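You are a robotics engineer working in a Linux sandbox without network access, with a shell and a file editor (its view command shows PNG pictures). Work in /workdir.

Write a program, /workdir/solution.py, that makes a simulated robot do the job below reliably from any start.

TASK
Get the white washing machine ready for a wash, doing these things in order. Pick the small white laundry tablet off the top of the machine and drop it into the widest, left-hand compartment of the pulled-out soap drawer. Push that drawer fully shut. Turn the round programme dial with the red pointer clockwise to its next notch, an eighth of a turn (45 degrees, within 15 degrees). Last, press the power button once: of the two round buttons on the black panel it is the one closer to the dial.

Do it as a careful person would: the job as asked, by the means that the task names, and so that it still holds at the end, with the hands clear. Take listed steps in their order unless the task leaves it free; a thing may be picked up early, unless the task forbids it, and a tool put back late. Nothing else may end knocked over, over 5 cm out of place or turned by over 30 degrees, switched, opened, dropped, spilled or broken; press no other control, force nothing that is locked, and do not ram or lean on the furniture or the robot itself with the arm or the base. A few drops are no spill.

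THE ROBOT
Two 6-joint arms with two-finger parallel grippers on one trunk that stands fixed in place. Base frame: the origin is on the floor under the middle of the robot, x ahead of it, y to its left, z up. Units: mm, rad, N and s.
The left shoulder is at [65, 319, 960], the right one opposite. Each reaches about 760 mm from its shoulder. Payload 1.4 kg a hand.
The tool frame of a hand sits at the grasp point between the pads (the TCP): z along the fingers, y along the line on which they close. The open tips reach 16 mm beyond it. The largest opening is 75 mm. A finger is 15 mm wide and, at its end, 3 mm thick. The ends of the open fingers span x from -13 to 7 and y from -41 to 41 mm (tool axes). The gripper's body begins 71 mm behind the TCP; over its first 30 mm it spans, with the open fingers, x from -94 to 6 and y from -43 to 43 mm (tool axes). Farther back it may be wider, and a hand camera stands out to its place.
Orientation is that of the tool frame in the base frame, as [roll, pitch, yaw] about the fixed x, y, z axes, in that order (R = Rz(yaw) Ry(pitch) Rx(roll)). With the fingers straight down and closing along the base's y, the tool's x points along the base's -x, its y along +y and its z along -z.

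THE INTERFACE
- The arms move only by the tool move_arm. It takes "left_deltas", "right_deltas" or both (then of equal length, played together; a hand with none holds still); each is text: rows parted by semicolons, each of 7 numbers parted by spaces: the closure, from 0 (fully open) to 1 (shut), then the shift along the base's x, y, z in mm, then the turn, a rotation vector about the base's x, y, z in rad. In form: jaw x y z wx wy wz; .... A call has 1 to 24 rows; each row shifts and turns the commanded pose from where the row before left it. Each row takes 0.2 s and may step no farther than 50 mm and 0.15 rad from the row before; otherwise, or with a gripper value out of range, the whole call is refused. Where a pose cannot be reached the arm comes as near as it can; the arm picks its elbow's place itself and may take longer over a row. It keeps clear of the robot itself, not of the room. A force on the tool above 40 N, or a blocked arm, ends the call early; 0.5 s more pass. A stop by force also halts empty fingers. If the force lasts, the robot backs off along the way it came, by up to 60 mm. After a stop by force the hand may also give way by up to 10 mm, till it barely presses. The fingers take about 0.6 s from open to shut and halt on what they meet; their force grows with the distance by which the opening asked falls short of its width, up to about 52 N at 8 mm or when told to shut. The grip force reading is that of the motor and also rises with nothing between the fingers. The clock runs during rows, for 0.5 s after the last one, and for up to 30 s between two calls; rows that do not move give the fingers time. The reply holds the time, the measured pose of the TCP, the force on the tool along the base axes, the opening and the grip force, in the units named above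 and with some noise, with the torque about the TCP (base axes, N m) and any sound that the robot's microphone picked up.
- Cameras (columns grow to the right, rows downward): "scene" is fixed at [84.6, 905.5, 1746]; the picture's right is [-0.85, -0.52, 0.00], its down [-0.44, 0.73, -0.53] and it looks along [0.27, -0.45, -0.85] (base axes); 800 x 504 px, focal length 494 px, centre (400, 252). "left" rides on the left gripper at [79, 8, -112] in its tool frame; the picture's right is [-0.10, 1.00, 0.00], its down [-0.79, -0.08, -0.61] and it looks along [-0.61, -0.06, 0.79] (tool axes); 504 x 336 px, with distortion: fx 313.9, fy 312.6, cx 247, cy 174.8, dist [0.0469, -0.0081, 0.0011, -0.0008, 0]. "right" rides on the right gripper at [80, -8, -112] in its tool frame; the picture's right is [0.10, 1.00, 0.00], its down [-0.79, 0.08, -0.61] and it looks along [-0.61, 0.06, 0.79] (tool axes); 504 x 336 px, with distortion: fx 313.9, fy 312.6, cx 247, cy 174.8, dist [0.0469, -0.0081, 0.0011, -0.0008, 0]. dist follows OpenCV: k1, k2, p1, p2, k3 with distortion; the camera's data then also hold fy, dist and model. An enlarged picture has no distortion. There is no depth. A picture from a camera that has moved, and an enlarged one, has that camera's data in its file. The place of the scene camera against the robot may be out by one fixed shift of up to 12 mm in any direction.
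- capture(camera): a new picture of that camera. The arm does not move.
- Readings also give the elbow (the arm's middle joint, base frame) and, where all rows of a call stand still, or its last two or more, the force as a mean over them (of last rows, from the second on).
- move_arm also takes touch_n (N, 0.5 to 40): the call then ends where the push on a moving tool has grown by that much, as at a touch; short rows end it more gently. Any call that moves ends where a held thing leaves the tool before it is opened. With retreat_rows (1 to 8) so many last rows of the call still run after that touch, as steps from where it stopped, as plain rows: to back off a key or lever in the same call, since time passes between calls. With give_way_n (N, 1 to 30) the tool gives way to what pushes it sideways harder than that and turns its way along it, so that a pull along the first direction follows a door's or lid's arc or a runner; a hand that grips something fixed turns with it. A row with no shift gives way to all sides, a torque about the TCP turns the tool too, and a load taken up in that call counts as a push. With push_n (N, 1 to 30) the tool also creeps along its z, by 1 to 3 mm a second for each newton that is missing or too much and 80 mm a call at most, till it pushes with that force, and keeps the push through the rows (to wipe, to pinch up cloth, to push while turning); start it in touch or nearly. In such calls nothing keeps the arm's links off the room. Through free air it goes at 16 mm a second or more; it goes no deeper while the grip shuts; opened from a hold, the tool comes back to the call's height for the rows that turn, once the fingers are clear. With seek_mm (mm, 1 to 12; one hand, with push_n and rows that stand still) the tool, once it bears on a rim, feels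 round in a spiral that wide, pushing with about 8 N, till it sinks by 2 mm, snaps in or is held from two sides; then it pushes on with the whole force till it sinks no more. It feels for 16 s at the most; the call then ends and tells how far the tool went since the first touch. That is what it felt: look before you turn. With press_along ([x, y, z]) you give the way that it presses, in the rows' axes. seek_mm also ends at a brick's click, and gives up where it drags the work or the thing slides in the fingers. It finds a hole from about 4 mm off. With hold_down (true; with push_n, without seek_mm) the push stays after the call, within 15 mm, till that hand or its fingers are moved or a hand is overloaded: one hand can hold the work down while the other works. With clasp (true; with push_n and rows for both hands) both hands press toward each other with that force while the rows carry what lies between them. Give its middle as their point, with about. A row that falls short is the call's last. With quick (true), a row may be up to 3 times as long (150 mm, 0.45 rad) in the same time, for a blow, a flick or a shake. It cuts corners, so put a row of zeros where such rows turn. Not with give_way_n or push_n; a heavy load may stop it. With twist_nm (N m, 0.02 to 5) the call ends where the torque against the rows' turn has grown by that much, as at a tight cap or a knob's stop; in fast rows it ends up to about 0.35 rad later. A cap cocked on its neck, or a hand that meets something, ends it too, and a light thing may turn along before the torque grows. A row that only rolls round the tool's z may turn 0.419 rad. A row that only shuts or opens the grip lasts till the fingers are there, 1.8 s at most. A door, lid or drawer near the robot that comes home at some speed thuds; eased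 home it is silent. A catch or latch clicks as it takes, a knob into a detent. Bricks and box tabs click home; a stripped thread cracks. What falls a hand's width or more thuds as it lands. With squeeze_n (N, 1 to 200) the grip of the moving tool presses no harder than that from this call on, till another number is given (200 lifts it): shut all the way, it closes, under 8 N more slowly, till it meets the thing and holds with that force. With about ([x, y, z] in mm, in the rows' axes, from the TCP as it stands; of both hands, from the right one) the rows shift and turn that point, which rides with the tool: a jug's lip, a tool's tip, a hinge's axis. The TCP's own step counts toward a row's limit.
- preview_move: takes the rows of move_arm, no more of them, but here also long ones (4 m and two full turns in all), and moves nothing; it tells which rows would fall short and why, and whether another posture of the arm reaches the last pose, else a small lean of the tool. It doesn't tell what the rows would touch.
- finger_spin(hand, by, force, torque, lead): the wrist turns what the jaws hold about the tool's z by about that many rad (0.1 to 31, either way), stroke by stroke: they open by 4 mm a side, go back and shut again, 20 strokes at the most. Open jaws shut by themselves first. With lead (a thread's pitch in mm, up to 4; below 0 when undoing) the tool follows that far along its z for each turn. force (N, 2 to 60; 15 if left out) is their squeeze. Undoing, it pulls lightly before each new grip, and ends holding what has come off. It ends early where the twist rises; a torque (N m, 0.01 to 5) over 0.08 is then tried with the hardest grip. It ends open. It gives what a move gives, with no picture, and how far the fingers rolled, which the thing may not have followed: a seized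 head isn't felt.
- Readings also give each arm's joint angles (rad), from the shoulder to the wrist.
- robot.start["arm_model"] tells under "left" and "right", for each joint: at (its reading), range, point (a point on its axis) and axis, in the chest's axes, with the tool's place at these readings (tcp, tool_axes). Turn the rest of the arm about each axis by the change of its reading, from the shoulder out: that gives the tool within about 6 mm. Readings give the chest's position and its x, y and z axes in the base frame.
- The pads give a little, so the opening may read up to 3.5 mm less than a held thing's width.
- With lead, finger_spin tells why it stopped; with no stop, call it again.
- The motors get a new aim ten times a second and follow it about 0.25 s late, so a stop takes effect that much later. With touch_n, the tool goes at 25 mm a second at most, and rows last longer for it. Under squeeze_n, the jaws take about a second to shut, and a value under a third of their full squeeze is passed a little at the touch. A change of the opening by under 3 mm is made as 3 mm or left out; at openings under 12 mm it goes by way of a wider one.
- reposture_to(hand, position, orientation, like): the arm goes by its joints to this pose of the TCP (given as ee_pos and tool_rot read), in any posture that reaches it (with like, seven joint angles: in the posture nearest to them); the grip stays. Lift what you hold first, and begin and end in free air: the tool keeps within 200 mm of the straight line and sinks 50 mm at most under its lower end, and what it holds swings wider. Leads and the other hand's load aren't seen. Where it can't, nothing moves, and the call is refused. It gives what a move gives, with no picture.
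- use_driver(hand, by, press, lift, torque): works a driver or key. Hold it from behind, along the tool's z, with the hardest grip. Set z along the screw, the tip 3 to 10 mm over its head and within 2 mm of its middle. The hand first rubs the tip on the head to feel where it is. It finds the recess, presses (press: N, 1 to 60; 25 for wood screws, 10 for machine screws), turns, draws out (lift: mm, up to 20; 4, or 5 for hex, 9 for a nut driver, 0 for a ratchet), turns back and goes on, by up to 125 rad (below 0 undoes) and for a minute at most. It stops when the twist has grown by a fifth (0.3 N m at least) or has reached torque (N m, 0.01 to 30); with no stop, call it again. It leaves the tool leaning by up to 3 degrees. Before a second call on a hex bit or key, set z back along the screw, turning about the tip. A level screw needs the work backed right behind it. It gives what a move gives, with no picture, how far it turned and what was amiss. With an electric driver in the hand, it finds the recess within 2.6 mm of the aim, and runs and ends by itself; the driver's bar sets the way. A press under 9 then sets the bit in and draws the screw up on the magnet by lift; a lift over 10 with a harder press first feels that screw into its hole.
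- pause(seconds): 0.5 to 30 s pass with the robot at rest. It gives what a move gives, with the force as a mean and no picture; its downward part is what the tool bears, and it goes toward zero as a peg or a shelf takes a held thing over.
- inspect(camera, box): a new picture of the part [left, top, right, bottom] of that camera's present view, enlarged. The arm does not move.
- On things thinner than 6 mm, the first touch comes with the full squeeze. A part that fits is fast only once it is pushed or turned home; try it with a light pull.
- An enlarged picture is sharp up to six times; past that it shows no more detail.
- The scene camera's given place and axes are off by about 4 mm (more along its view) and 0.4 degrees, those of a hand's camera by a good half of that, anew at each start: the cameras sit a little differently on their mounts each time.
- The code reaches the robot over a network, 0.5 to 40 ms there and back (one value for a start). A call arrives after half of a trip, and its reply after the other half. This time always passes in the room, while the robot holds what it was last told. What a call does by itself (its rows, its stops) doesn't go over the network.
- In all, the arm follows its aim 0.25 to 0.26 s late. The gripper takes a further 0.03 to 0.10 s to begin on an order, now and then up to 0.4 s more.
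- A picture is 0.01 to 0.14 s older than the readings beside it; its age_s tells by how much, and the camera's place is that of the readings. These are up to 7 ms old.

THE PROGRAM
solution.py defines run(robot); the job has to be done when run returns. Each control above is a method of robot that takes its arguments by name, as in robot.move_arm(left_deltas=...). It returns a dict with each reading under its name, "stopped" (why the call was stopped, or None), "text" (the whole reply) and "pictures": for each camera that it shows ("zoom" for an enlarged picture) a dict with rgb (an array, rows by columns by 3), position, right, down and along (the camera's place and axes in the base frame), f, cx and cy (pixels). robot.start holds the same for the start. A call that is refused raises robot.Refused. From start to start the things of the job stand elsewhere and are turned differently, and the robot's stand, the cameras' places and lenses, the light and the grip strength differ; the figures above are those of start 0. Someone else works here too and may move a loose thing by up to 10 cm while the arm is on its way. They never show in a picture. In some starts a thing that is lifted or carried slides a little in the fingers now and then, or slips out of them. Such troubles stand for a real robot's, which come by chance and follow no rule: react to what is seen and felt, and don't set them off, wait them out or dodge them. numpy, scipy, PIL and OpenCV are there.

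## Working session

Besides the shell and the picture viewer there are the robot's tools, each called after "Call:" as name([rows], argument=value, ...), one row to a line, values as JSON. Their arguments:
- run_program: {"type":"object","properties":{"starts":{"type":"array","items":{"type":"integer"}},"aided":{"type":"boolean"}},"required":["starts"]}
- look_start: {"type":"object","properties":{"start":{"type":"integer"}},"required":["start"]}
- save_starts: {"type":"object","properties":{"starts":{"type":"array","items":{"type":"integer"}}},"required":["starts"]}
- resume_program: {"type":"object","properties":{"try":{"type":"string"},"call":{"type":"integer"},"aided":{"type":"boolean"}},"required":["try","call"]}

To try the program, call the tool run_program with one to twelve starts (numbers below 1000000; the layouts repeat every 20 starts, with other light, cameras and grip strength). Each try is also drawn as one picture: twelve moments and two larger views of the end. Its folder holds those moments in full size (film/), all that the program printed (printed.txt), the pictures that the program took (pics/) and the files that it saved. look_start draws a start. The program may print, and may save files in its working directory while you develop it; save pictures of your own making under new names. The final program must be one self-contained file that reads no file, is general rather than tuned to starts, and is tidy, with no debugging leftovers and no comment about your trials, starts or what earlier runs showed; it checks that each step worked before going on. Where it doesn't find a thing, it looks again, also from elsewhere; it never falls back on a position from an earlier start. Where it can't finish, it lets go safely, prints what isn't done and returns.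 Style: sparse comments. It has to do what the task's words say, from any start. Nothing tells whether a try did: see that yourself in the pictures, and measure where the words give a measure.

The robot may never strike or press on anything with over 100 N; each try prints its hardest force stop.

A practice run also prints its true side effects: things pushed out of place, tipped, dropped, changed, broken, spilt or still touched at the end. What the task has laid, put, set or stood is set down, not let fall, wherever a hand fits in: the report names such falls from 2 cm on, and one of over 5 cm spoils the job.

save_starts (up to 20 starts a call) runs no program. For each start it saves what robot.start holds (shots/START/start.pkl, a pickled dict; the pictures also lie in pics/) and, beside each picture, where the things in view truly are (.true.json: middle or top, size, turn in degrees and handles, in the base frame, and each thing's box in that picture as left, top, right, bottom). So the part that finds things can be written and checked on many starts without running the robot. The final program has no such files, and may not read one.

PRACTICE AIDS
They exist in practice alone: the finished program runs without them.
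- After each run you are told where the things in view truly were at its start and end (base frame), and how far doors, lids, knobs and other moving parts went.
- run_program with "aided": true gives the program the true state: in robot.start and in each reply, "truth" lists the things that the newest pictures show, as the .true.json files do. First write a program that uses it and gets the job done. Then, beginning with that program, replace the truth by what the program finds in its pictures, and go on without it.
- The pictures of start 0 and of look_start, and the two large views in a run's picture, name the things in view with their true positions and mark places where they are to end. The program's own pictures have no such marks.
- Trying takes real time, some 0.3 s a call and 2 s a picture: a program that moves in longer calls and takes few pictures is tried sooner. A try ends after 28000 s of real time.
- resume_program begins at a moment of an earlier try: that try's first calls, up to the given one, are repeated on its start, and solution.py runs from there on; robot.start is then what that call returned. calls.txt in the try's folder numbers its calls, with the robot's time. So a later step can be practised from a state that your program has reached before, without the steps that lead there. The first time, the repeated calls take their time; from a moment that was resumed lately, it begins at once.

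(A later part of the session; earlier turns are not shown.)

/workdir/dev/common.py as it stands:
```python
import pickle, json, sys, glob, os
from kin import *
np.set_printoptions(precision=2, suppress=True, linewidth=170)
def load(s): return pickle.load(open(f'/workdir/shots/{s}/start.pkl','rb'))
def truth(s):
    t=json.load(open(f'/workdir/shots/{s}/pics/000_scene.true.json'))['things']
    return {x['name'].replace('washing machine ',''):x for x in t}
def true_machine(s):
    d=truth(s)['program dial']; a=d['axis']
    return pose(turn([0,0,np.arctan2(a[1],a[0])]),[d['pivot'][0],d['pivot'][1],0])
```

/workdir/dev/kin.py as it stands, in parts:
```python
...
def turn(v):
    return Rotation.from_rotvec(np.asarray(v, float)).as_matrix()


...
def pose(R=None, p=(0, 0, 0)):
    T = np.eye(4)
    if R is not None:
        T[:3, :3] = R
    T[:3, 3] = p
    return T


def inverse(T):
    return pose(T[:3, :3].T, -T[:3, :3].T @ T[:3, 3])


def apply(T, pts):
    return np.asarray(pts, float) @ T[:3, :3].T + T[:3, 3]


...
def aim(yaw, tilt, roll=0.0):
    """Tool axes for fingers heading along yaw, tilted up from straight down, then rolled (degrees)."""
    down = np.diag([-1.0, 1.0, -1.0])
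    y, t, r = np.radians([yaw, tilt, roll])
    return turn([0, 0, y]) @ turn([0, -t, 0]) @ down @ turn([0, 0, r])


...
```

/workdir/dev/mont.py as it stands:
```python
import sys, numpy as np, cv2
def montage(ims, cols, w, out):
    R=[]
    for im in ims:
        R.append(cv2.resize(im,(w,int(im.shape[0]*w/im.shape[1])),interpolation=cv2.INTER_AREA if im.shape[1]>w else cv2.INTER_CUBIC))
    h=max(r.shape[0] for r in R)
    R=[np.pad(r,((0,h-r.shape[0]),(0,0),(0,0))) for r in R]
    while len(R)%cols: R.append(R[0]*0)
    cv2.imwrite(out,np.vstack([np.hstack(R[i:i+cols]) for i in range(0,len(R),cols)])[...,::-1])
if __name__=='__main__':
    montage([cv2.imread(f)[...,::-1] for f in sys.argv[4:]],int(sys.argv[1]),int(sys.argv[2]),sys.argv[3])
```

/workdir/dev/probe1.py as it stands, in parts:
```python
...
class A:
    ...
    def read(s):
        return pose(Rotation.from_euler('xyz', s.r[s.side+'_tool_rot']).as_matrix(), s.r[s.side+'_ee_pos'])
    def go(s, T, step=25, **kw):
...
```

View /tmp/a.png

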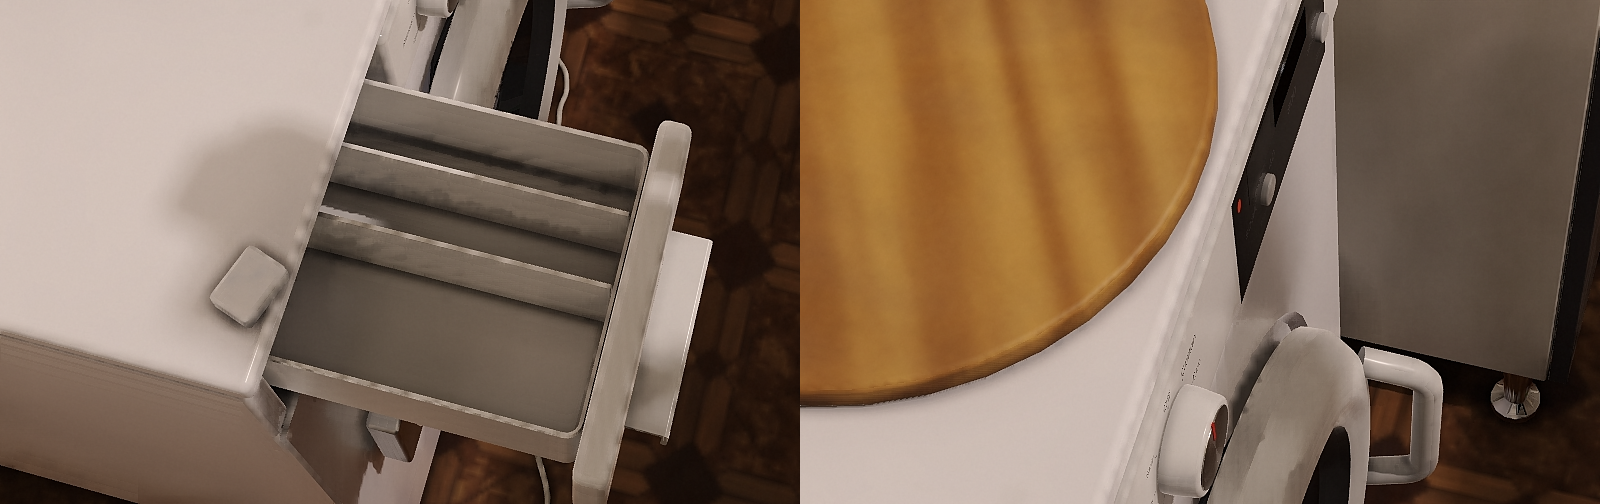

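View /tmp/b.png

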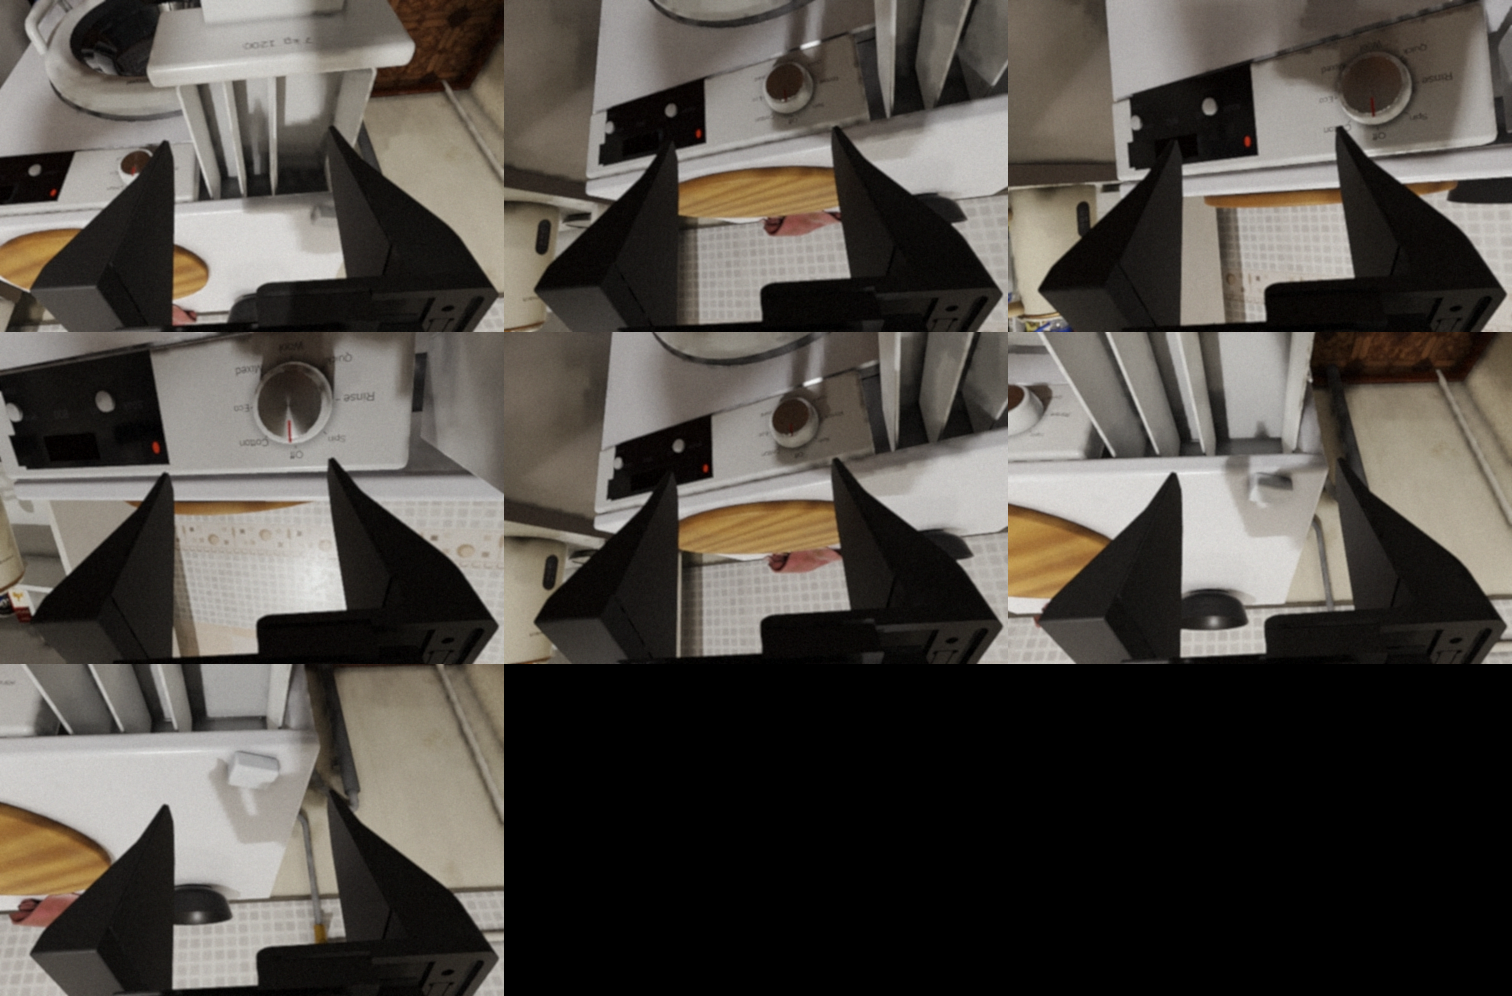

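```bash
cd /workdir/dev && cat > probe2.py <<'EOF'

import pickle
LOG=[]
def keep(tag, r):
    LOG.append((tag, r)); pickle.dump(LOG, open('log.pkl','wb'))
def run(robot):
    t = {x['name'].replace('washing machine ',''):x for x in robot.start['truth']}
    d = t['program dial']; a = d['axis']
    M = pose(turn([0,0,np.arctan2(a[1],a[0])]), [d['pivot'][0], d['pivot'][1], 0])
    keep('start', robot.start)
    c = robot.start['pictures']['scene']
    def zoom(pts):
        v = apply(M,pts)-c['position']; u = np.c_[v@c['right'], v@c['down']]/(v@c['along'])[:,None]*c['f']+[c['cx'],c['cy']]
        lo=np.maximum(u.min(0)-10,0); hi=np.minimum(u.max(0)+10,[800,504])
        r = robot.inspect(camera='scene', box=[int(v) for v in (*lo,*hi)])
        keep('zoom', r); return r
    zoom([[-230,80,740],[-230,300,740],[-230,80,820],[-230,300,820],[0,80,850],[0,310,850]])
    zoom([[-10,60,850],[-10,310,850],[260,60,850],[260,310,850]])
EOF
cat kin.py probe2.py > ../solution.py
```

```text
(no output)
```

Call:
run_program(starts=[20,22,26,30,34,36], aided=true)

```text
start 20: the program ran to its end; ended at 0 s after 2 calls; force stops 0; side effects: none; picture: runs/003_start20/film.png
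truly, at the start (base frame, mm): laundry tablet middle [296.0, 851.0, 858.0], turned 60.0 degrees; washing machine soap drawer inside top [214.0, 687.0, 741.0], turned -45.0 degrees; washing machine soap drawer middle [229.0, 640.0, 770.0], slid to 190.0 (shut 0.0, open 200.0); washing machine program dial middle [426.0, 582.0, 776.0], turned to 0.0 degrees (shut 0.0, open 315.0); washing machine power button middle [541.0, 478.0, 760.0], slid to -0.0 (shut 0.0, open 2.0)
truly, at the end (base frame, mm): laundry tablet middle [296.0, 851.0, 858.0], turned 60.0 degrees; washing machine soap drawer inside top [214.0, 687.0, 741.0], turned -45.0 degrees; washing machine soap drawer middle [229.0, 640.0, 770.0], slid to 190.0 (shut 0.0, open 200.0); washing machine program dial middle [426.0, 582.0, 776.0], turned to 0.0 degrees (shut 0.0, open 315.0); washing machine power button middle [541.0, 478.0, 760.0], slid to -0.0 (shut 0.0, open 2.0)
truly, parts that move: washing machine soap drawer slides from 0 (shut) to 200 (open) mm: 190 at the start, 190 to 190 on the way, 190 at the end; washing machine program dial turns from 0 (shut) to 315 (open) degrees: 0 at the start, 0 to 0 on the way, 0 at the end; washing machine power button slides from 0 (shut) to 2 (open) mm: -0 at the start, -0 to -0 on the way, -0 at the end

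start 22: the program ran to its end; ended at 0 s after 2 calls; force stops 0; side effects: none; picture: runs/003_start22/film.png
truly, at the start (base frame, mm): laundry tablet middle [683.0, -308.0, 858.0], turned -42.0 degrees; washing machine soap drawer inside top [652.0, -178.0, 741.0], turned -135.0 degrees; washing machine soap drawer middle [604.0, -193.0, 770.0], slid to 190.0 (shut 0.0, open 200.0); washing machine program dial middle [546.0, -391.0, 776.0], turned to 0.0 degrees (shut 0.0, open 315.0); washing machine power button middle [443.0, -506.0, 760.0], slid to -0.0 (shut 0.0, open 2.0); fridge freezer door middle [322.0, 418.0, 1238.0], turned to 0.0 degrees (shut 0.0, open 112.0); washing machine start button middle [368.0, -580.0, 760.0], slid to -0.0 (shut 0.0, open 2.0); round wooden board middle [605.0, -589.0, 858.0], turned -105.0 degrees
truly, at the end (base frame, mm): laundry tablet middle [683.0, -308.0, 858.0], turned -42.0 degrees; washing machine soap drawer inside top [652.0, -178.0, 741.0], turned -135.0 degrees; washing machine soap drawer middle [604.0, -193.0, 770.0], slid to 190.0 (shut 0.0, open 200.0); washing machine program dial middle [546.0, -391.0, 776.0], turned to 0.0 degrees (shut 0.0, open 315.0); washing machine power button middle [443.0, -506.0, 760.0], slid to -0.0 (shut 0.0, open 2.0); fridge freezer door middle [322.0, 418.0, 1238.0], turned to 0.0 degrees (shut 0.0, open 112.0); washing machine start button middle [368.0, -580.0, 760.0], slid to -0.0 (shut 0.0, open 2.0); round wooden board middle [605.0, -589.0, 858.0], turned -105.0 degrees
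truly, parts that move: washing machine soap drawer slides from 0 (shut) to 200 (open) mm: 190 at the start, 190 to 190 on the way, 190 at the end; washing machine program dial turns from 0 (shut) to 315 (open) degrees: 0 at the start, 0 to 0 on the way, 0 at the end; washing machine power button slides from 0 (shut) to 2 (open) mm: -0 at the start, -0 to -0 on the way, -0 at the end; fridge freezer door turns from 0 (shut) to 112 (open) degrees: 0 at the start, 0 to 0 on the way, 0 at the end; washing machine start button slides from 0 (shut) to 2 (open) mm: -0 at the start, -0 to -0 on the way, -0 at the end

start 26: the program ran to its end; ended at 0 s after 2 calls; force stops 0; side effects: none; picture: runs/003_start26/film.png
truly, at the start (base frame, mm): laundry tablet middle [748.0, 442.0, 858.0], turned -13.0 degrees; washing machine soap drawer inside top [537.0, 435.0, 741.0], turned -90.0 degrees; washing machine soap drawer middle [514.0, 391.0, 770.0], slid to 190.0 (shut 0.0, open 200.0); washing machine program dial middle [613.0, 210.0, 776.0], turned to 0.0 degrees (shut 0.0, open 315.0); washing machine power button middle [621.0, 55.0, 760.0], slid to -0.0 (shut 0.0, open 2.0); kettle switch middle [622.0, -401.0, 837.0], turned to -0.0 degrees (shut 0.0, open 14.0); electric kettle middle [687.0, -390.0, 931.0], turned -170.0 degrees; washing machine start button middle [621.0, -50.0, 760.0], slid to -0.0 (shut 0.0, open 2.0); cooking oil bottle middle [679.0, -606.0, 974.0], turned 178.0 degrees
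truly, at the end (base frame, mm): laundry tablet middle [748.0, 442.0, 858.0], turned -13.0 degrees; washing machine soap drawer inside top [537.0, 435.0, 741.0], turned -90.0 degrees; washing machine soap drawer middle [514.0, 391.0, 770.0], slid to 190.0 (shut 0.0, open 200.0); washing machine program dial middle [613.0, 210.0, 776.0], turned to 0.0 degrees (shut 0.0, open 315.0); washing machine power button middle [621.0, 55.0, 760.0], slid to -0.0 (shut 0.0, open 2.0); kettle switch middle [622.0, -401.0, 837.0], turned to -0.0 degrees (shut 0.0, open 14.0); electric kettle middle [687.0, -390.0, 931.0], turned -170.0 degrees; washing machine start button middle [621.0, -50.0, 760.0], slid to -0.0 (shut 0.0, open 2.0); cooking oil bottle middle [679.0, -606.0, 974.0], turned 178.0 degrees
truly, parts that move: washing machine soap drawer slides from 0 (shut) to 200 (open) mm: 190 at the start, 190 to 190 on the way, 190 at the end; washing machine program dial turns from 0 (shut) to 315 (open) degrees: 0 at the start, 0 to 0 on the way, 0 at the end; washing machine power button slides from 0 (shut) to 2 (open) mm: -0 at the start, -0 to -0 on the way, -0 at the end; kettle switch turns from 0 (shut) to 14 (open) degrees: -0 at the start, -0 to -0 on the way, -0 at the end; washing machine start button slides from 0 (shut) to 2 (open) mm: -0 at the start, -0 to -0 on the way, -0 at the end

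start 30: the program ran to its end; ended at 0 s after 2 calls; force stops 0; side effects: none; picture: runs/003_start30/film.png
truly, at the start (base frame, mm): laundry tablet middle [741.0, 332.0, 858.0], turned 146.0 degrees; washing machine soap drawer inside top [587.0, 384.0, 741.0], turned -90.0 degrees; washing machine soap drawer middle [564.0, 341.0, 770.0], slid to 190.0 (shut 0.0, open 200.0); washing machine program dial middle [663.0, 160.0, 776.0], turned to 0.0 degrees (shut 0.0, open 315.0); washing machine power button middle [671.0, 5.0, 760.0], slid to -0.0 (shut 0.0, open 2.0); washing machine start button middle [671.0, -100.0, 760.0], slid to -0.0 (shut 0.0, open 2.0)
truly, at the end (base frame, mm): laundry tablet middle [741.0, 332.0, 858.0], turned 146.0 degrees; washing machine soap drawer inside top [587.0, 384.0, 741.0], turned -90.0 degrees; washing machine soap drawer middle [564.0, 341.0, 770.0], slid to 190.0 (shut 0.0, open 200.0); washing machine program dial middle [663.0, 160.0, 776.0], turned to 0.0 degrees (shut 0.0, open 315.0); washing machine power button middle [671.0, 5.0, 760.0], slid to -0.0 (shut 0.0, open 2.0); washing machine start button middle [671.0, -100.0, 760.0], slid to -0.0 (shut 0.0, open 2.0)
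truly, parts that move: washing machine soap drawer slides from 0 (shut) to 200 (open) mm: 190 at the start, 190 to 190 on the way, 190 at the end; washing machine program dial turns from 0 (shut) to 315 (open) degrees: 0 at the start, 0 to 0 on the way, 0 at the end; washing machine power button slides from 0 (shut) to 2 (open) mm: -0 at the start, -0 to -0 on the way, -0 at the end; washing machine start button slides from 0 (shut) to 2 (open) mm: -0 at the start, -0 to -0 on the way, -0 at the end

start 34: the program ran to its end; ended at 0 s after 2 calls; force stops 0; side effects: none; picture: runs/003_start34/film.png
truly, at the start (base frame, mm): laundry tablet middle [354.0, 783.0, 858.0], turned 92.0 degrees; washing machine soap drawer inside top [179.0, 652.0, 741.0], turned -45.0 degrees; washing machine soap drawer middle [193.0, 604.0, 770.0], slid to 190.0 (shut 0.0, open 200.0); washing machine program dial middle [391.0, 546.0, 776.0], turned to 0.0 degrees (shut 0.0, open 315.0); washing machine power button middle [506.0, 442.0, 760.0], slid to -0.0 (shut 0.0, open 2.0)
truly, at the end (base frame, mm): laundry tablet middle [354.0, 783.0, 858.0], turned 92.0 degrees; washing machine soap drawer inside top [179.0, 652.0, 741.0], turned -45.0 degrees; washing machine soap drawer middle [193.0, 604.0, 770.0], slid to 190.0 (shut 0.0, open 200.0); washing machine program dial middle [391.0, 546.0, 776.0], turned to 0.0 degrees (shut 0.0, open 315.0); washing machine power button middle [506.0, 442.0, 760.0], slid to -0.0 (shut 0.0, open 2.0)
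truly, parts that move: washing machine soap drawer slides from 0 (shut) to 200 (open) mm: 190 at the start, 190 to 190 on the way, 190 at the end; washing machine program dial turns from 0 (shut) to 315 (open) degrees: 0 at the start, 0 to 0 on the way, 0 at the end; washing machine power button slides from 0 (shut) to 2 (open) mm: -0 at the start, -0 to -0 on the way, -0 at the end

start 36: the program ran to its end; ended at 0 s after 2 calls; force stops 0; side effects: none; picture: runs/003_start36/film.png
truly, at the start (base frame, mm): laundry tablet middle [775.0, -252.0, 858.0], turned -122.0 degrees; washing machine soap drawer middle [640.0, -87.0, 770.0], slid to 190.0 (shut 0.0, open 200.0); washing machine program dial middle [582.0, -285.0, 776.0], turned to 0.0 degrees (shut 0.0, open 315.0); fridge freezer door middle [357.0, 524.0, 1238.0], turned to 0.0 degrees (shut 0.0, open 112.0); washing machine start button middle [404.0, -474.0, 760.0], slid to -0.0 (shut 0.0, open 2.0); round wooden board middle [640.0, -483.0, 858.0], turned -105.0 degrees
truly, at the end (base frame, mm): laundry tablet middle [775.0, -252.0, 858.0], turned -122.0 degrees; washing machine soap drawer middle [640.0, -87.0, 770.0], slid to 190.0 (shut 0.0, open 200.0); washing machine program dial middle [582.0, -285.0, 776.0], turned to 0.0 degrees (shut 0.0, open 315.0); fridge freezer door middle [357.0, 524.0, 1238.0], turned to 0.0 degrees (shut 0.0, open 112.0); washing machine start button middle [404.0, -474.0, 760.0], slid to -0.0 (shut 0.0, open 2.0); round wooden board middle [640.0, -483.0, 858.0], turned -105.0 degrees
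truly, parts that move: washing machine soap drawer slides from 0 (shut) to 200 (open) mm: 190 at the start, 190 to 190 on the way, 190 at the end; washing machine program dial turns from 0 (shut) to 315 (open) degrees: 0 at the start, 0 to 0 on the way, 0 at the end; fridge freezer door turns from 0 (shut) to 112 (open) degrees: 0 at the start, 0 to 0 on the way, 0 at the end; washing machine start button slides from 0 (shut) to 2 (open) mm: -0 at the start, -0 to -0 on the way, -0 at the end
```

```bash
cd /workdir/dev && cat >> common.py <<'EOF'
from mont import montage
def proj(c,P):
    v=np.asarray(P,float)-c['position']; z=v@c['along']
    x,y=v@c['right']/z,v@c['down']/z
    if 'dist' in c:
        k=c['dist']; r=x*x+y*y; g=1+k[0]*r+k[1]*r*r
        x,y=x*g+2*k[2]*x*y+k[3]*(r+2*x*x),y*g+k[2]*(r+2*y*y)+2*k[3]*x*y
    return np.stack([x*c['f']+c['cx'],y*c.get('fy',c['f'])+c['cy']],-1)
def rect_top(c,M,z,xr,yr,s=2,grid=20):
    ys=np.arange(yr[1],yr[0],-1/s); xs=np.arange(xr[1],xr[0],-1/s)
    P=np.stack([*np.meshgrid(xs,ys,indexing='ij'),np.full((len(xs),len(ys)),z)],-1)
    u=proj(c,apply(M,P)).astype(np.float32)-.5
    im=cv2.remap(c['rgb'],u[...,0],u[...,1],cv2.INTER_CUBIC)
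    if grid:
        for x in range(-(-xr[0]//grid)*grid,xr[1],grid):
            for y in range(-(-yr[0]//grid)*grid,yr[1],grid):
                cv2.circle(im,(int((yr[1]-y)*s),int((xr[1]-x)*s)),2 if x%100 or y%100 else 4,(0,255,255) if x%100 or y%100 else (255,0,0),-1)
    return im
def runlog(d): return pickle.load(open(glob.glob(f'/workdir/runs/{d}')[-1]+'/log.pkl','rb'))
EOF
python3 -c "
from common import *
ims=[]
for s in (20,22,26,30,34,36):
    L=runlog(f'003_start{s}'); M=true_machine(s%20)
    ims.append(L[1][1]['pictures']['zoom']['rgb'])
montage(ims,3,640,'/tmp/a.png')
ims=[]
for s in (6,13,15):
    ims.append(rect_top(load(s)['pictures']['scene'],true_machine(s),850,(-240,620),(-340,360),s=1))
montage(ims,3,700,'/tmp/b.png')
"
```

```text
(no output)
```

View /tmp/a.png

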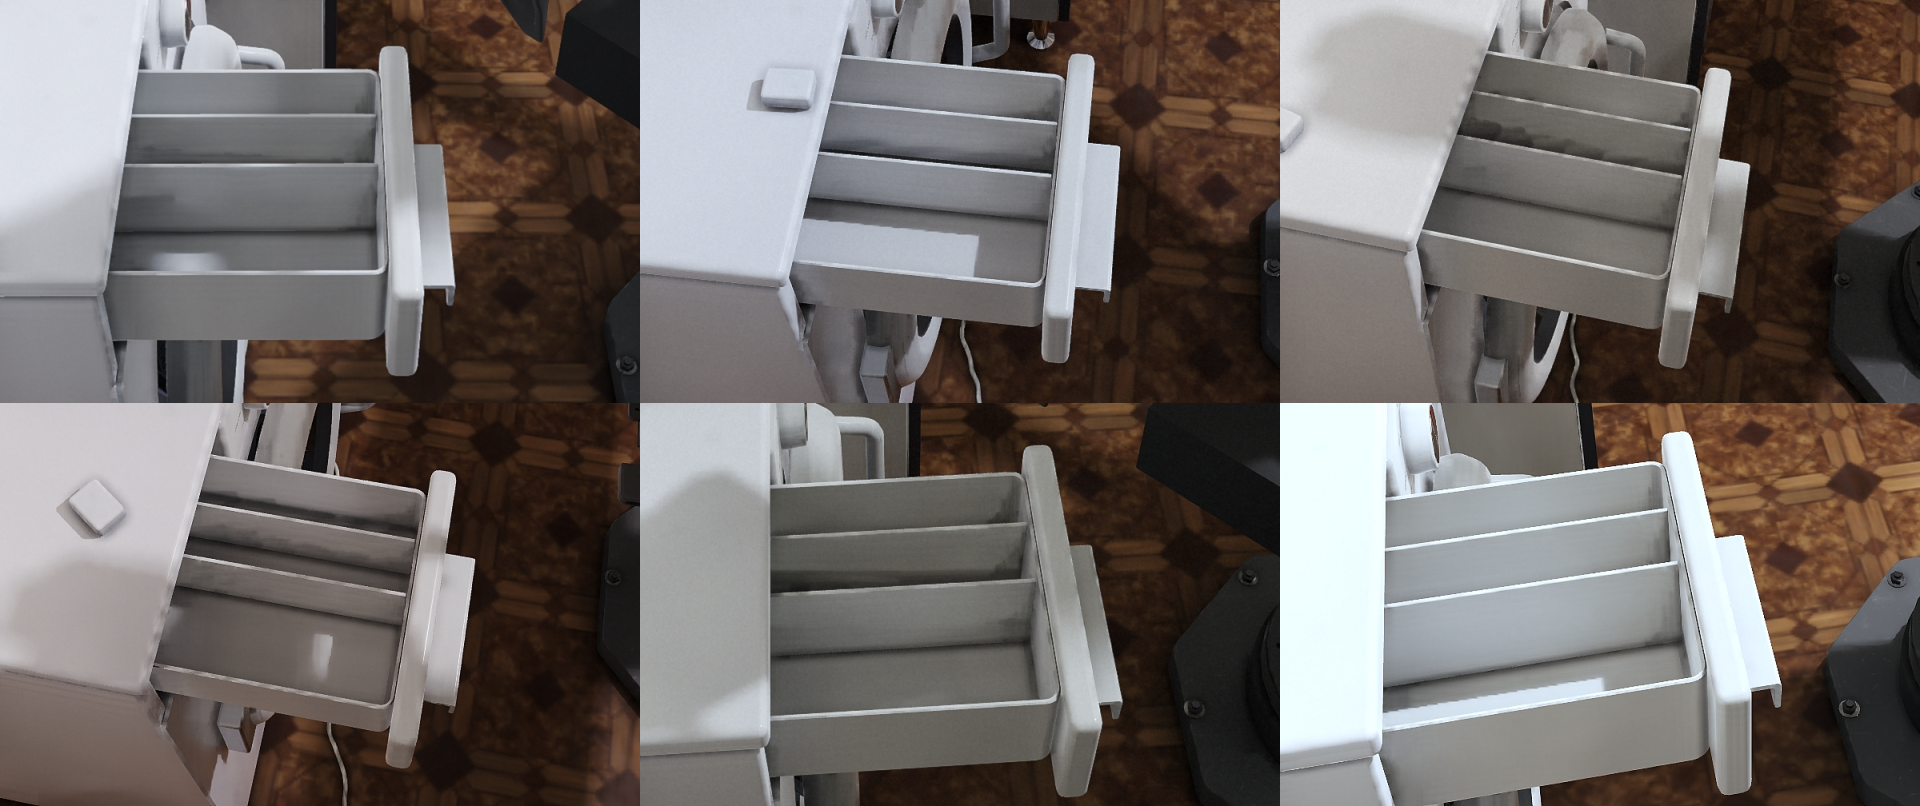

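View /tmp/b.png

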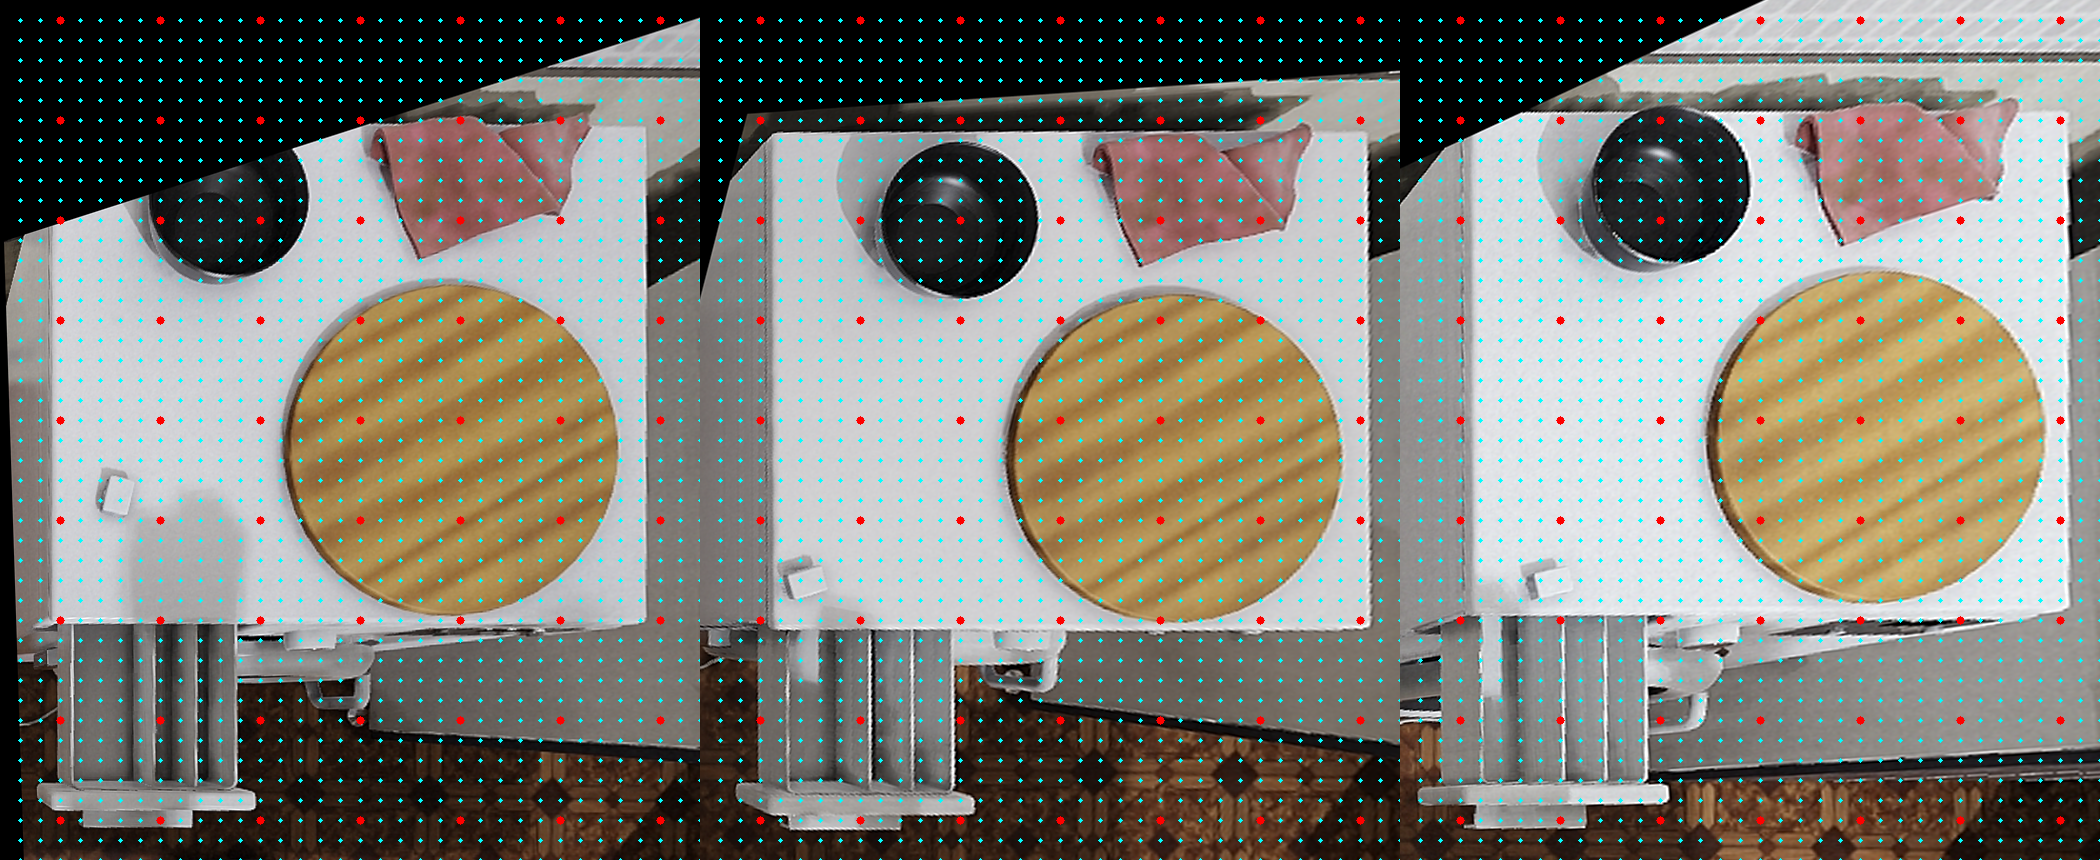

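```bash
cd /workdir/dev && cat > tri.py <<'EOF'
from common import *
obs=[];cams=[]
def add(c,M,pts,off,sc,hand=None):
    cams.append((c,M,hand))
    for k,v in pts.items(): obs.append((len(cams)-1,k,(np.array(v,float)-off+.5)/sc))
N=['d1','d2','lipR','lipL','ptR','ptL','pbL','cor']
data={20:((0,0),[(379,165),(377,116),(443,145),(454,287),(394,47),(406,291),(403,375),(104,288)]),
22:((640,0),[(1052,175),(1057,122),(1120,146),(1111,290),(1082,55),(1058,308),(1054,362),(785,279)]),
26:((1280,0),[(1682,178),(1691,129),(1750,164),(1733,298),(1719,69),(1681,303),(1671,368),(1413,243)]),
30:((0,403),[(406,595),(415,540),(475,559),(455,706),(444,471),(411,735),(398,767),(147,689)]),
34:((640,403),[(1033,579),(1027,523),(1091,545),(1122,701),(1037,447),(1087,704),(1071,796),(765,745)]),
36:((1280,403),[(1677,563),(1668,510),(1742,535),(1781,685),(1676,433),(1734,692),(1736,794),(1378,748)])}
tab={22:(789,84),30:(98,505)}
fixed={'pow':np.array([-5,-155,760.]),'sta':np.array([-5,-260,760.])}
for s,(off,p) in data.items():
    d=dict(zip(N,p)); M=true_machine(s%20)
    if s in tab: d[f't{s}']=tab[s]; fixed[f't{s}']=apply(inverse(M),truth(s%20)['laundry tablet']['centre'])+[0,0,8]
    add(runlog(f'003_start{s}')[1][1]['pictures']['zoom'],M,d,off,.8)
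L=runlog('002_start8'); H=[r for t,r in L if t=='hand']; M=true_machine(8); Mv=[r for t,r in L if t=='move']
Z=[r['pictures']['zoom'] for t,r in L if t=='zoom']
fixed['t8']=apply(inverse(M),truth(8)['laundry tablet']['centre'])+[0,0,8]
add(Z[0],M,dict(d1=(612,286),d2=(630,213),lipR=(713,240),lipL=(669,435),ptR=(677,121),cor=(251,385),t8=(248,284)),(0,0),1)
add(Z[1],M,dict(led=(1239,205),pow=(1268,189),sta=(1322,26),bBL=(1242,303),dial=(1212,446)),(800,0),1)
def hp(i): return np.array(Mv[i]['left_ee_pos'])
add(H[0]['pictures']['zoom'],M,dict(dial=(135,165),pow=(35,170),led=(53,192),bBL=(74,151),bTL=(59,201),ptL=(414,55),ptR=(150,78)),(0,0),1,hp(0))
add(H[1]['pictures']['zoom'],M,dict(dial=(787,81),pow=(671,110),led=(700,133),sta=(609,127),bBL=(704,78),bTL=(706,145),bTR=(599,165),bBR=(607,113)),(504,0),1,hp(1))
add(H[2]['pictures']['zoom'],M,dict(dial=(1375,85),pow=(1209,106),led=(1247,141),sta=(1132,123),bBL=(1252,63),bTL=(1258,155),bTR=(1128,170),bBR=(1130,101)),(1008,0),1,hp(2))
add(H[3]['pictures']['zoom'],M,dict(dial=(293,400),pow=(105,401),led=(156,447),sta=(13,412),bBL=(154,351),bTL=(169,467),bTR=(14,465)),(0,332),1,hp(3))
names=sorted({o[1] for o in obs}-set(fixed))
init={n:[-180,200,800] for n in names}; init.update(cor=[0,300,850],dial=[-20,0,776],led=[0,-120,800],bBL=[0,-115,730],bTL=[0,-115,810],bTR=[0,-270,810],bBR=[0,-270,730])
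def res(x):
    P=dict(zip(names,x[:3*len(names)].reshape(-1,3))); P.update(fixed); C=x[3*len(names):].reshape(-1,6); r=[]
    for i,k,u in obs:
        c,M,h=cams[i]; R=turn(np.radians(C[i,3:])); piv=c['position'] if h is None else h
        c2=dict(c,position=piv+R@(c['position']-piv)+C[i,:3],right=R@c['right'],down=R@c['down'],along=R@c['along'])
        r+=list((proj(c2,apply(M,P[k]))-u)/1.5)
    for (c,M,h),v in zip(cams,C): r+=list(v/([7,7,7,.3,.3,.3] if h is None else [8,8,8,4,4,4]))
    r+=[(P['dial'][1])/.3,(P['dial'][2]-776)/.3]
    return np.array(r)
x=least_squares(res,np.r_[np.ravel([init[n] for n in names]),np.zeros(6*len(cams))],loss='soft_l1').x
for n,p in zip(names,x.reshape(-1,3)): print(n,p)
print(x[3*len(names):].reshape(-1,6)); print(np.abs(res(x)[:2*len(obs)]).mean()*1.5)
EOF
python3 tri.py
```

```text
bBL [  -4.27 -104.47  729.64]
bBR [   5.47 -275.51  729.64]
bTL [  -4.32 -105.35  815.48]
bTR [  -0.25 -280.86  809.34]
cor [  6.94 285.94 827.3 ]
d1 [-164.66  180.1   813.  ]
d2 [-165.    136.06  813.54]
dial [-21.92  -0.   776.  ]
led [  -2.81 -116.41  799.77]
lipL [-215.16  242.85  763.54]
lipR [-214.71  125.06  767.7 ]
pbL [-179.04  289.37  731.56]
ptL [-179.6   284.57  822.9 ]
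ptR [-178.96   78.25  822.22]
[[-11.15  -5.25   8.04  -0.06   0.12   0.01]
 [  4.53   3.28   2.55  -0.05   0.     0.14]
 [ -3.85   1.5   -1.9    0.03   0.11   0.16]
 [  3.98   2.88   6.21  -0.01   0.06  -0.13]
 [  7.86  -0.9   -0.65   0.05  -0.46  -0.26]
 [ -0.05  -5.14   1.     0.04  -0.11  -0.11]
 [ 13.4   -2.04  -7.45   0.02  -0.2    0.1 ]
 [  9.88   0.43  -1.78   0.03  -0.13   0.04]
 [  4.47  -2.92  -2.74  -0.35  -0.49   0.09]
 [  0.49  -2.64  -4.05  -0.14  -2.     0.15]
 [  0.91  -2.83   1.19  -0.01  -0.68   0.73]
 [  0.36  -6.33  11.3   -0.05   3.65   0.36]]
0.791021522642795
```

```bash
cd /workdir/dev && python3 - <<'EOF'
s=open('probe1.py').read()
head=s[:s.index('def run(robot)')]
open('probelib.py','w').write(head+'''
def machine(robot):
    t = {x['name'].replace('washing machine ',''):x for x in robot.start['truth']}
    d = t['program dial']; a = d['axis']
    return pose(turn([0,0,np.arctan2(a[1],a[0])]), [d['pivot'][0], d['pivot'][1], 0])
def zoom(robot, pts, tag='zoom'):
    c = robot.start['pictures']['scene']
    v = np.array(pts)-c['position']; u = np.c_[v@c['right'], v@c['down']]/(v@c['along'])[:,None]*c['f']+[c['cx'],c['cy']]
    lo=np.maximum(u.min(0)-25,0); hi=np.minimum(u.max(0)+25,[800,504])
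    r = robot.inspect(camera='scene', box=[int(v) for v in (*lo,*hi)])
    keep(tag, r); return r
''')
EOF
cat > probe3.py <<'EOF'
def run(robot):
    M = machine(robot); keep('start', robot.start)
    L = A(robot,'left')
    for p,yaw,tilt,roll,jaw in [([-100,200,960],0,30,0,0),([0,200,930],0,60,0,0),([0,200,960],0,75,-60,1),([0,200,960],0,75,30,1)]:
        L.jaw=jaw
        L.go(M@pose(aim(yaw,tilt,roll),p))
        keep('move', L.r)
        zoom(robot, apply(L.read(),[[0,0,16],[100,0,-112],[-94,0,-71],[-60,0,-200],[0,50,-71],[0,-50,-71]]))
    keep('hand', robot.capture(camera='left'))
EOF
cat kin.py probelib.py probe3.py > ../solution.py
```

```text
(no output)
```

Call:
run_program(starts=[15], aided=true)

```text
start 15: the program ran to its end; ended at 13 s after 9 calls; force stops 0; side effects: none; picture: runs/004_start15/film.png
truly, at the start (base frame, mm): laundry tablet middle [752.0, 285.0, 858.0], turned -77.0 degrees; washing machine soap drawer inside top [637.0, 284.0, 741.0], turned -90.0 degrees; washing machine soap drawer middle [614.0, 240.0, 770.0], slid to 190.0 (shut 0.0, open 200.0); washing machine program dial middle [713.0, 60.0, 776.0], turned to 0.0 degrees (shut 0.0, open 315.0); washing machine power button middle [721.0, -95.0, 760.0], slid to -0.0 (shut 0.0, open 2.0)
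truly, at the end (base frame, mm): laundry tablet middle [752.0, 285.0, 858.0], turned -77.0 degrees; washing machine soap drawer middle [614.0, 240.0, 770.0], slid to 190.0 (shut 0.0, open 200.0); washing machine program dial middle [713.0, 60.0, 776.0], turned to 0.0 degrees (shut 0.0, open 315.0); washing machine power button middle [721.0, -95.0, 760.0], slid to -0.0 (shut 0.0, open 2.0); round wooden board middle [894.0, -39.0, 858.0], turned -60.0 degrees; black bowl middle [1115.0, 200.0, 878.0], turned -90.0 degrees
truly, parts that move: washing machine soap drawer slides from 0 (shut) to 200 (open) mm: 190 at the start, 190 to 190 on the way, 190 at the end; washing machine program dial turns from 0 (shut) to 315 (open) degrees: 0 at the start, 0 to 0 on the way, 0 at the end; washing machine power button slides from 0 (shut) to 2 (open) mm: -0 at the start, -0 to -0 on the way, -0 at the end
left err [ 0.6 -3.4  5.4] [-0.2 -0.9 -0. ] None [-3.5, 0.1, 0.3] []
left err [ 1.8 -3.4 13.3] [-0.4 -1.2  0. ] None [0.9, 0.5, 2.6] []
left err [  0.4  -2.7 -11.2] [ 0.3  1.2 -0.5] None [5.8, -0.6, -0.6] []
left err [ 0.   1.3 -4.7] [-0.1  0.6 -0.2] None [-2.6, 0.5, -0.4] []
```

```bash
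cd /workdir/dev && cat >> common.py <<'EOF'
def tool(r,h='left'): return pose(Rotation.from_euler('xyz', r[h+'_tool_rot']).as_matrix(), r[h+'_ee_pos'])
def drawbox(im,c,T,lo,hi,col):
    import itertools
    C=np.array(list(itertools.product(*zip(lo,hi))),float); u=proj(c,apply(T,C))
    for i in range(8):
        for b in (1,2,4):
            if not i&b: cv2.line(im,tuple(map(int,u[i])),tuple(map(int,u[i|b])),col,1,cv2.LINE_AA)
def bright(im,g=.6): return (255*(im/255.)**g).astype(np.uint8)
EOF
python3 -c "
from common import *
L=runlog('004_start15'); Z=[r['pictures']['zoom'] for t,r in L if t=='zoom']; Mv=[r for t,r in L if t=='move']
ims=[]
for c,r in zip(Z,Mv):
    im=bright(c['rgb'],.5); T=tool(r)
    drawbox(im,c,T,(-13,-41,15),(7,41,16),(255,0,0)); drawbox(im,c,T,(-94,-43,-101),(6,43,-71),(0,255,0)); drawbox(im,c,T,(69,-2,-122),(89,18,-102),(0,0,255))
    ims.append(im)
montage(ims,2,800,'/tmp/a.png')
print({k:v for k,v in L[-1][1]['pictures']['left'].items() if k!='rgb'}, list(L[-1][1]), L[-1][1]['text'])
for s in range(0,20,3):
    d=load(s); c=d['pictures']['left']; T=tool(d); print(apply(inverse(T),c['position']), T[:3,:3].T@c['along'], T[:3,:3].T@c['right'],c['f'],c['cx'],c['cy'])
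"
```

```text
{'position': array([598. , 307.7, 922.1]), 'right': array([0.16, 0.81, 0.56]), 'down': array([-0.42, -0.46,  0.78]), 'along': array([ 0.89, -0.36,  0.27]), 'f': 313.9, 'cx': 247.0, 'cy': 174.8, 'fy': 312.6, 'dist': array([ 0.05, -0.01,  0.  , -0.  ,  0.  ]), 'model': 'radial', 'age_s': 0.027} ['stopped', 'text', 'taken', 'truth', 'pictures'] taken
[  79.63    8.08 -111.47] [-0.61 -0.06  0.79] [-0.1   0.99 -0.  ] 313.9 247.0 174.8
[  80.03    7.36 -111.59] [-0.61 -0.06  0.79] [-0.1  1.  -0. ] 313.9 247.0 174.8
[  79.74    7.9  -111.67] [-0.61 -0.06  0.79] [-0.1  1.   0. ] 313.9 247.0 174.8
[  79.76    7.55 -111.65] [-0.61 -0.06  0.79] [-0.1  1.  -0. ] 313.9 247.0 174.8
[  78.98    8.13 -111.91] [-0.61 -0.06  0.79] [-0.1  1.  -0. ] 313.9 247.0 174.8
[  79.37    7.22 -111.7 ] [-0.61 -0.06  0.79] [-0.1  1.  -0. ] 313.9 247.0 174.8
[  79.67    7.64 -111.53] [-0.61 -0.06  0.79] [-0.1  1.  -0. ] 313.9 247.0 174.8
```

View /tmp/a.png

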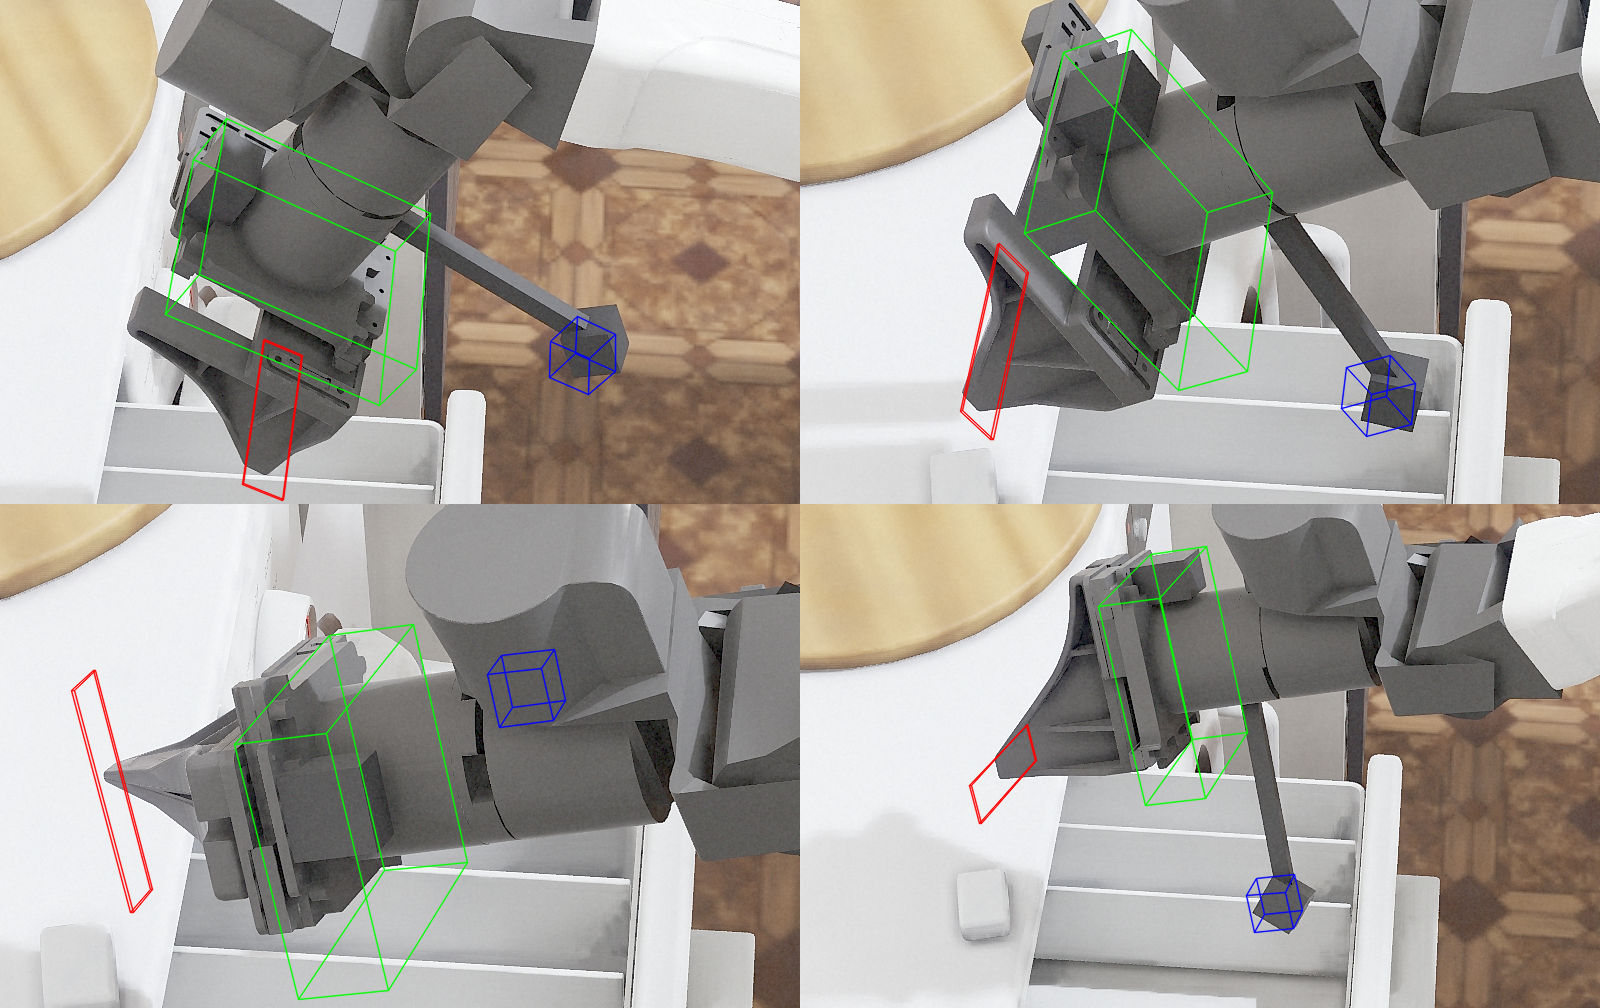

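```bash
cd /workdir/dev && python3 -c "
from common import *
ims=[]
for s in (0,14,16,2):
    ims.append(bright(rect_top(load(s)['pictures']['scene'],np.eye(4),890,(-200,250),(-550,550),s=.7,grid=50)))
for s in (0,13):
    ims.append(bright(rect_top(load(s)['pictures']['scene'],true_machine(s),820,(-300,150),(-900,200),s=.7,grid=50)))
montage(ims,2,770,'/tmp/a.png')
"
```

```text
(no output)
```

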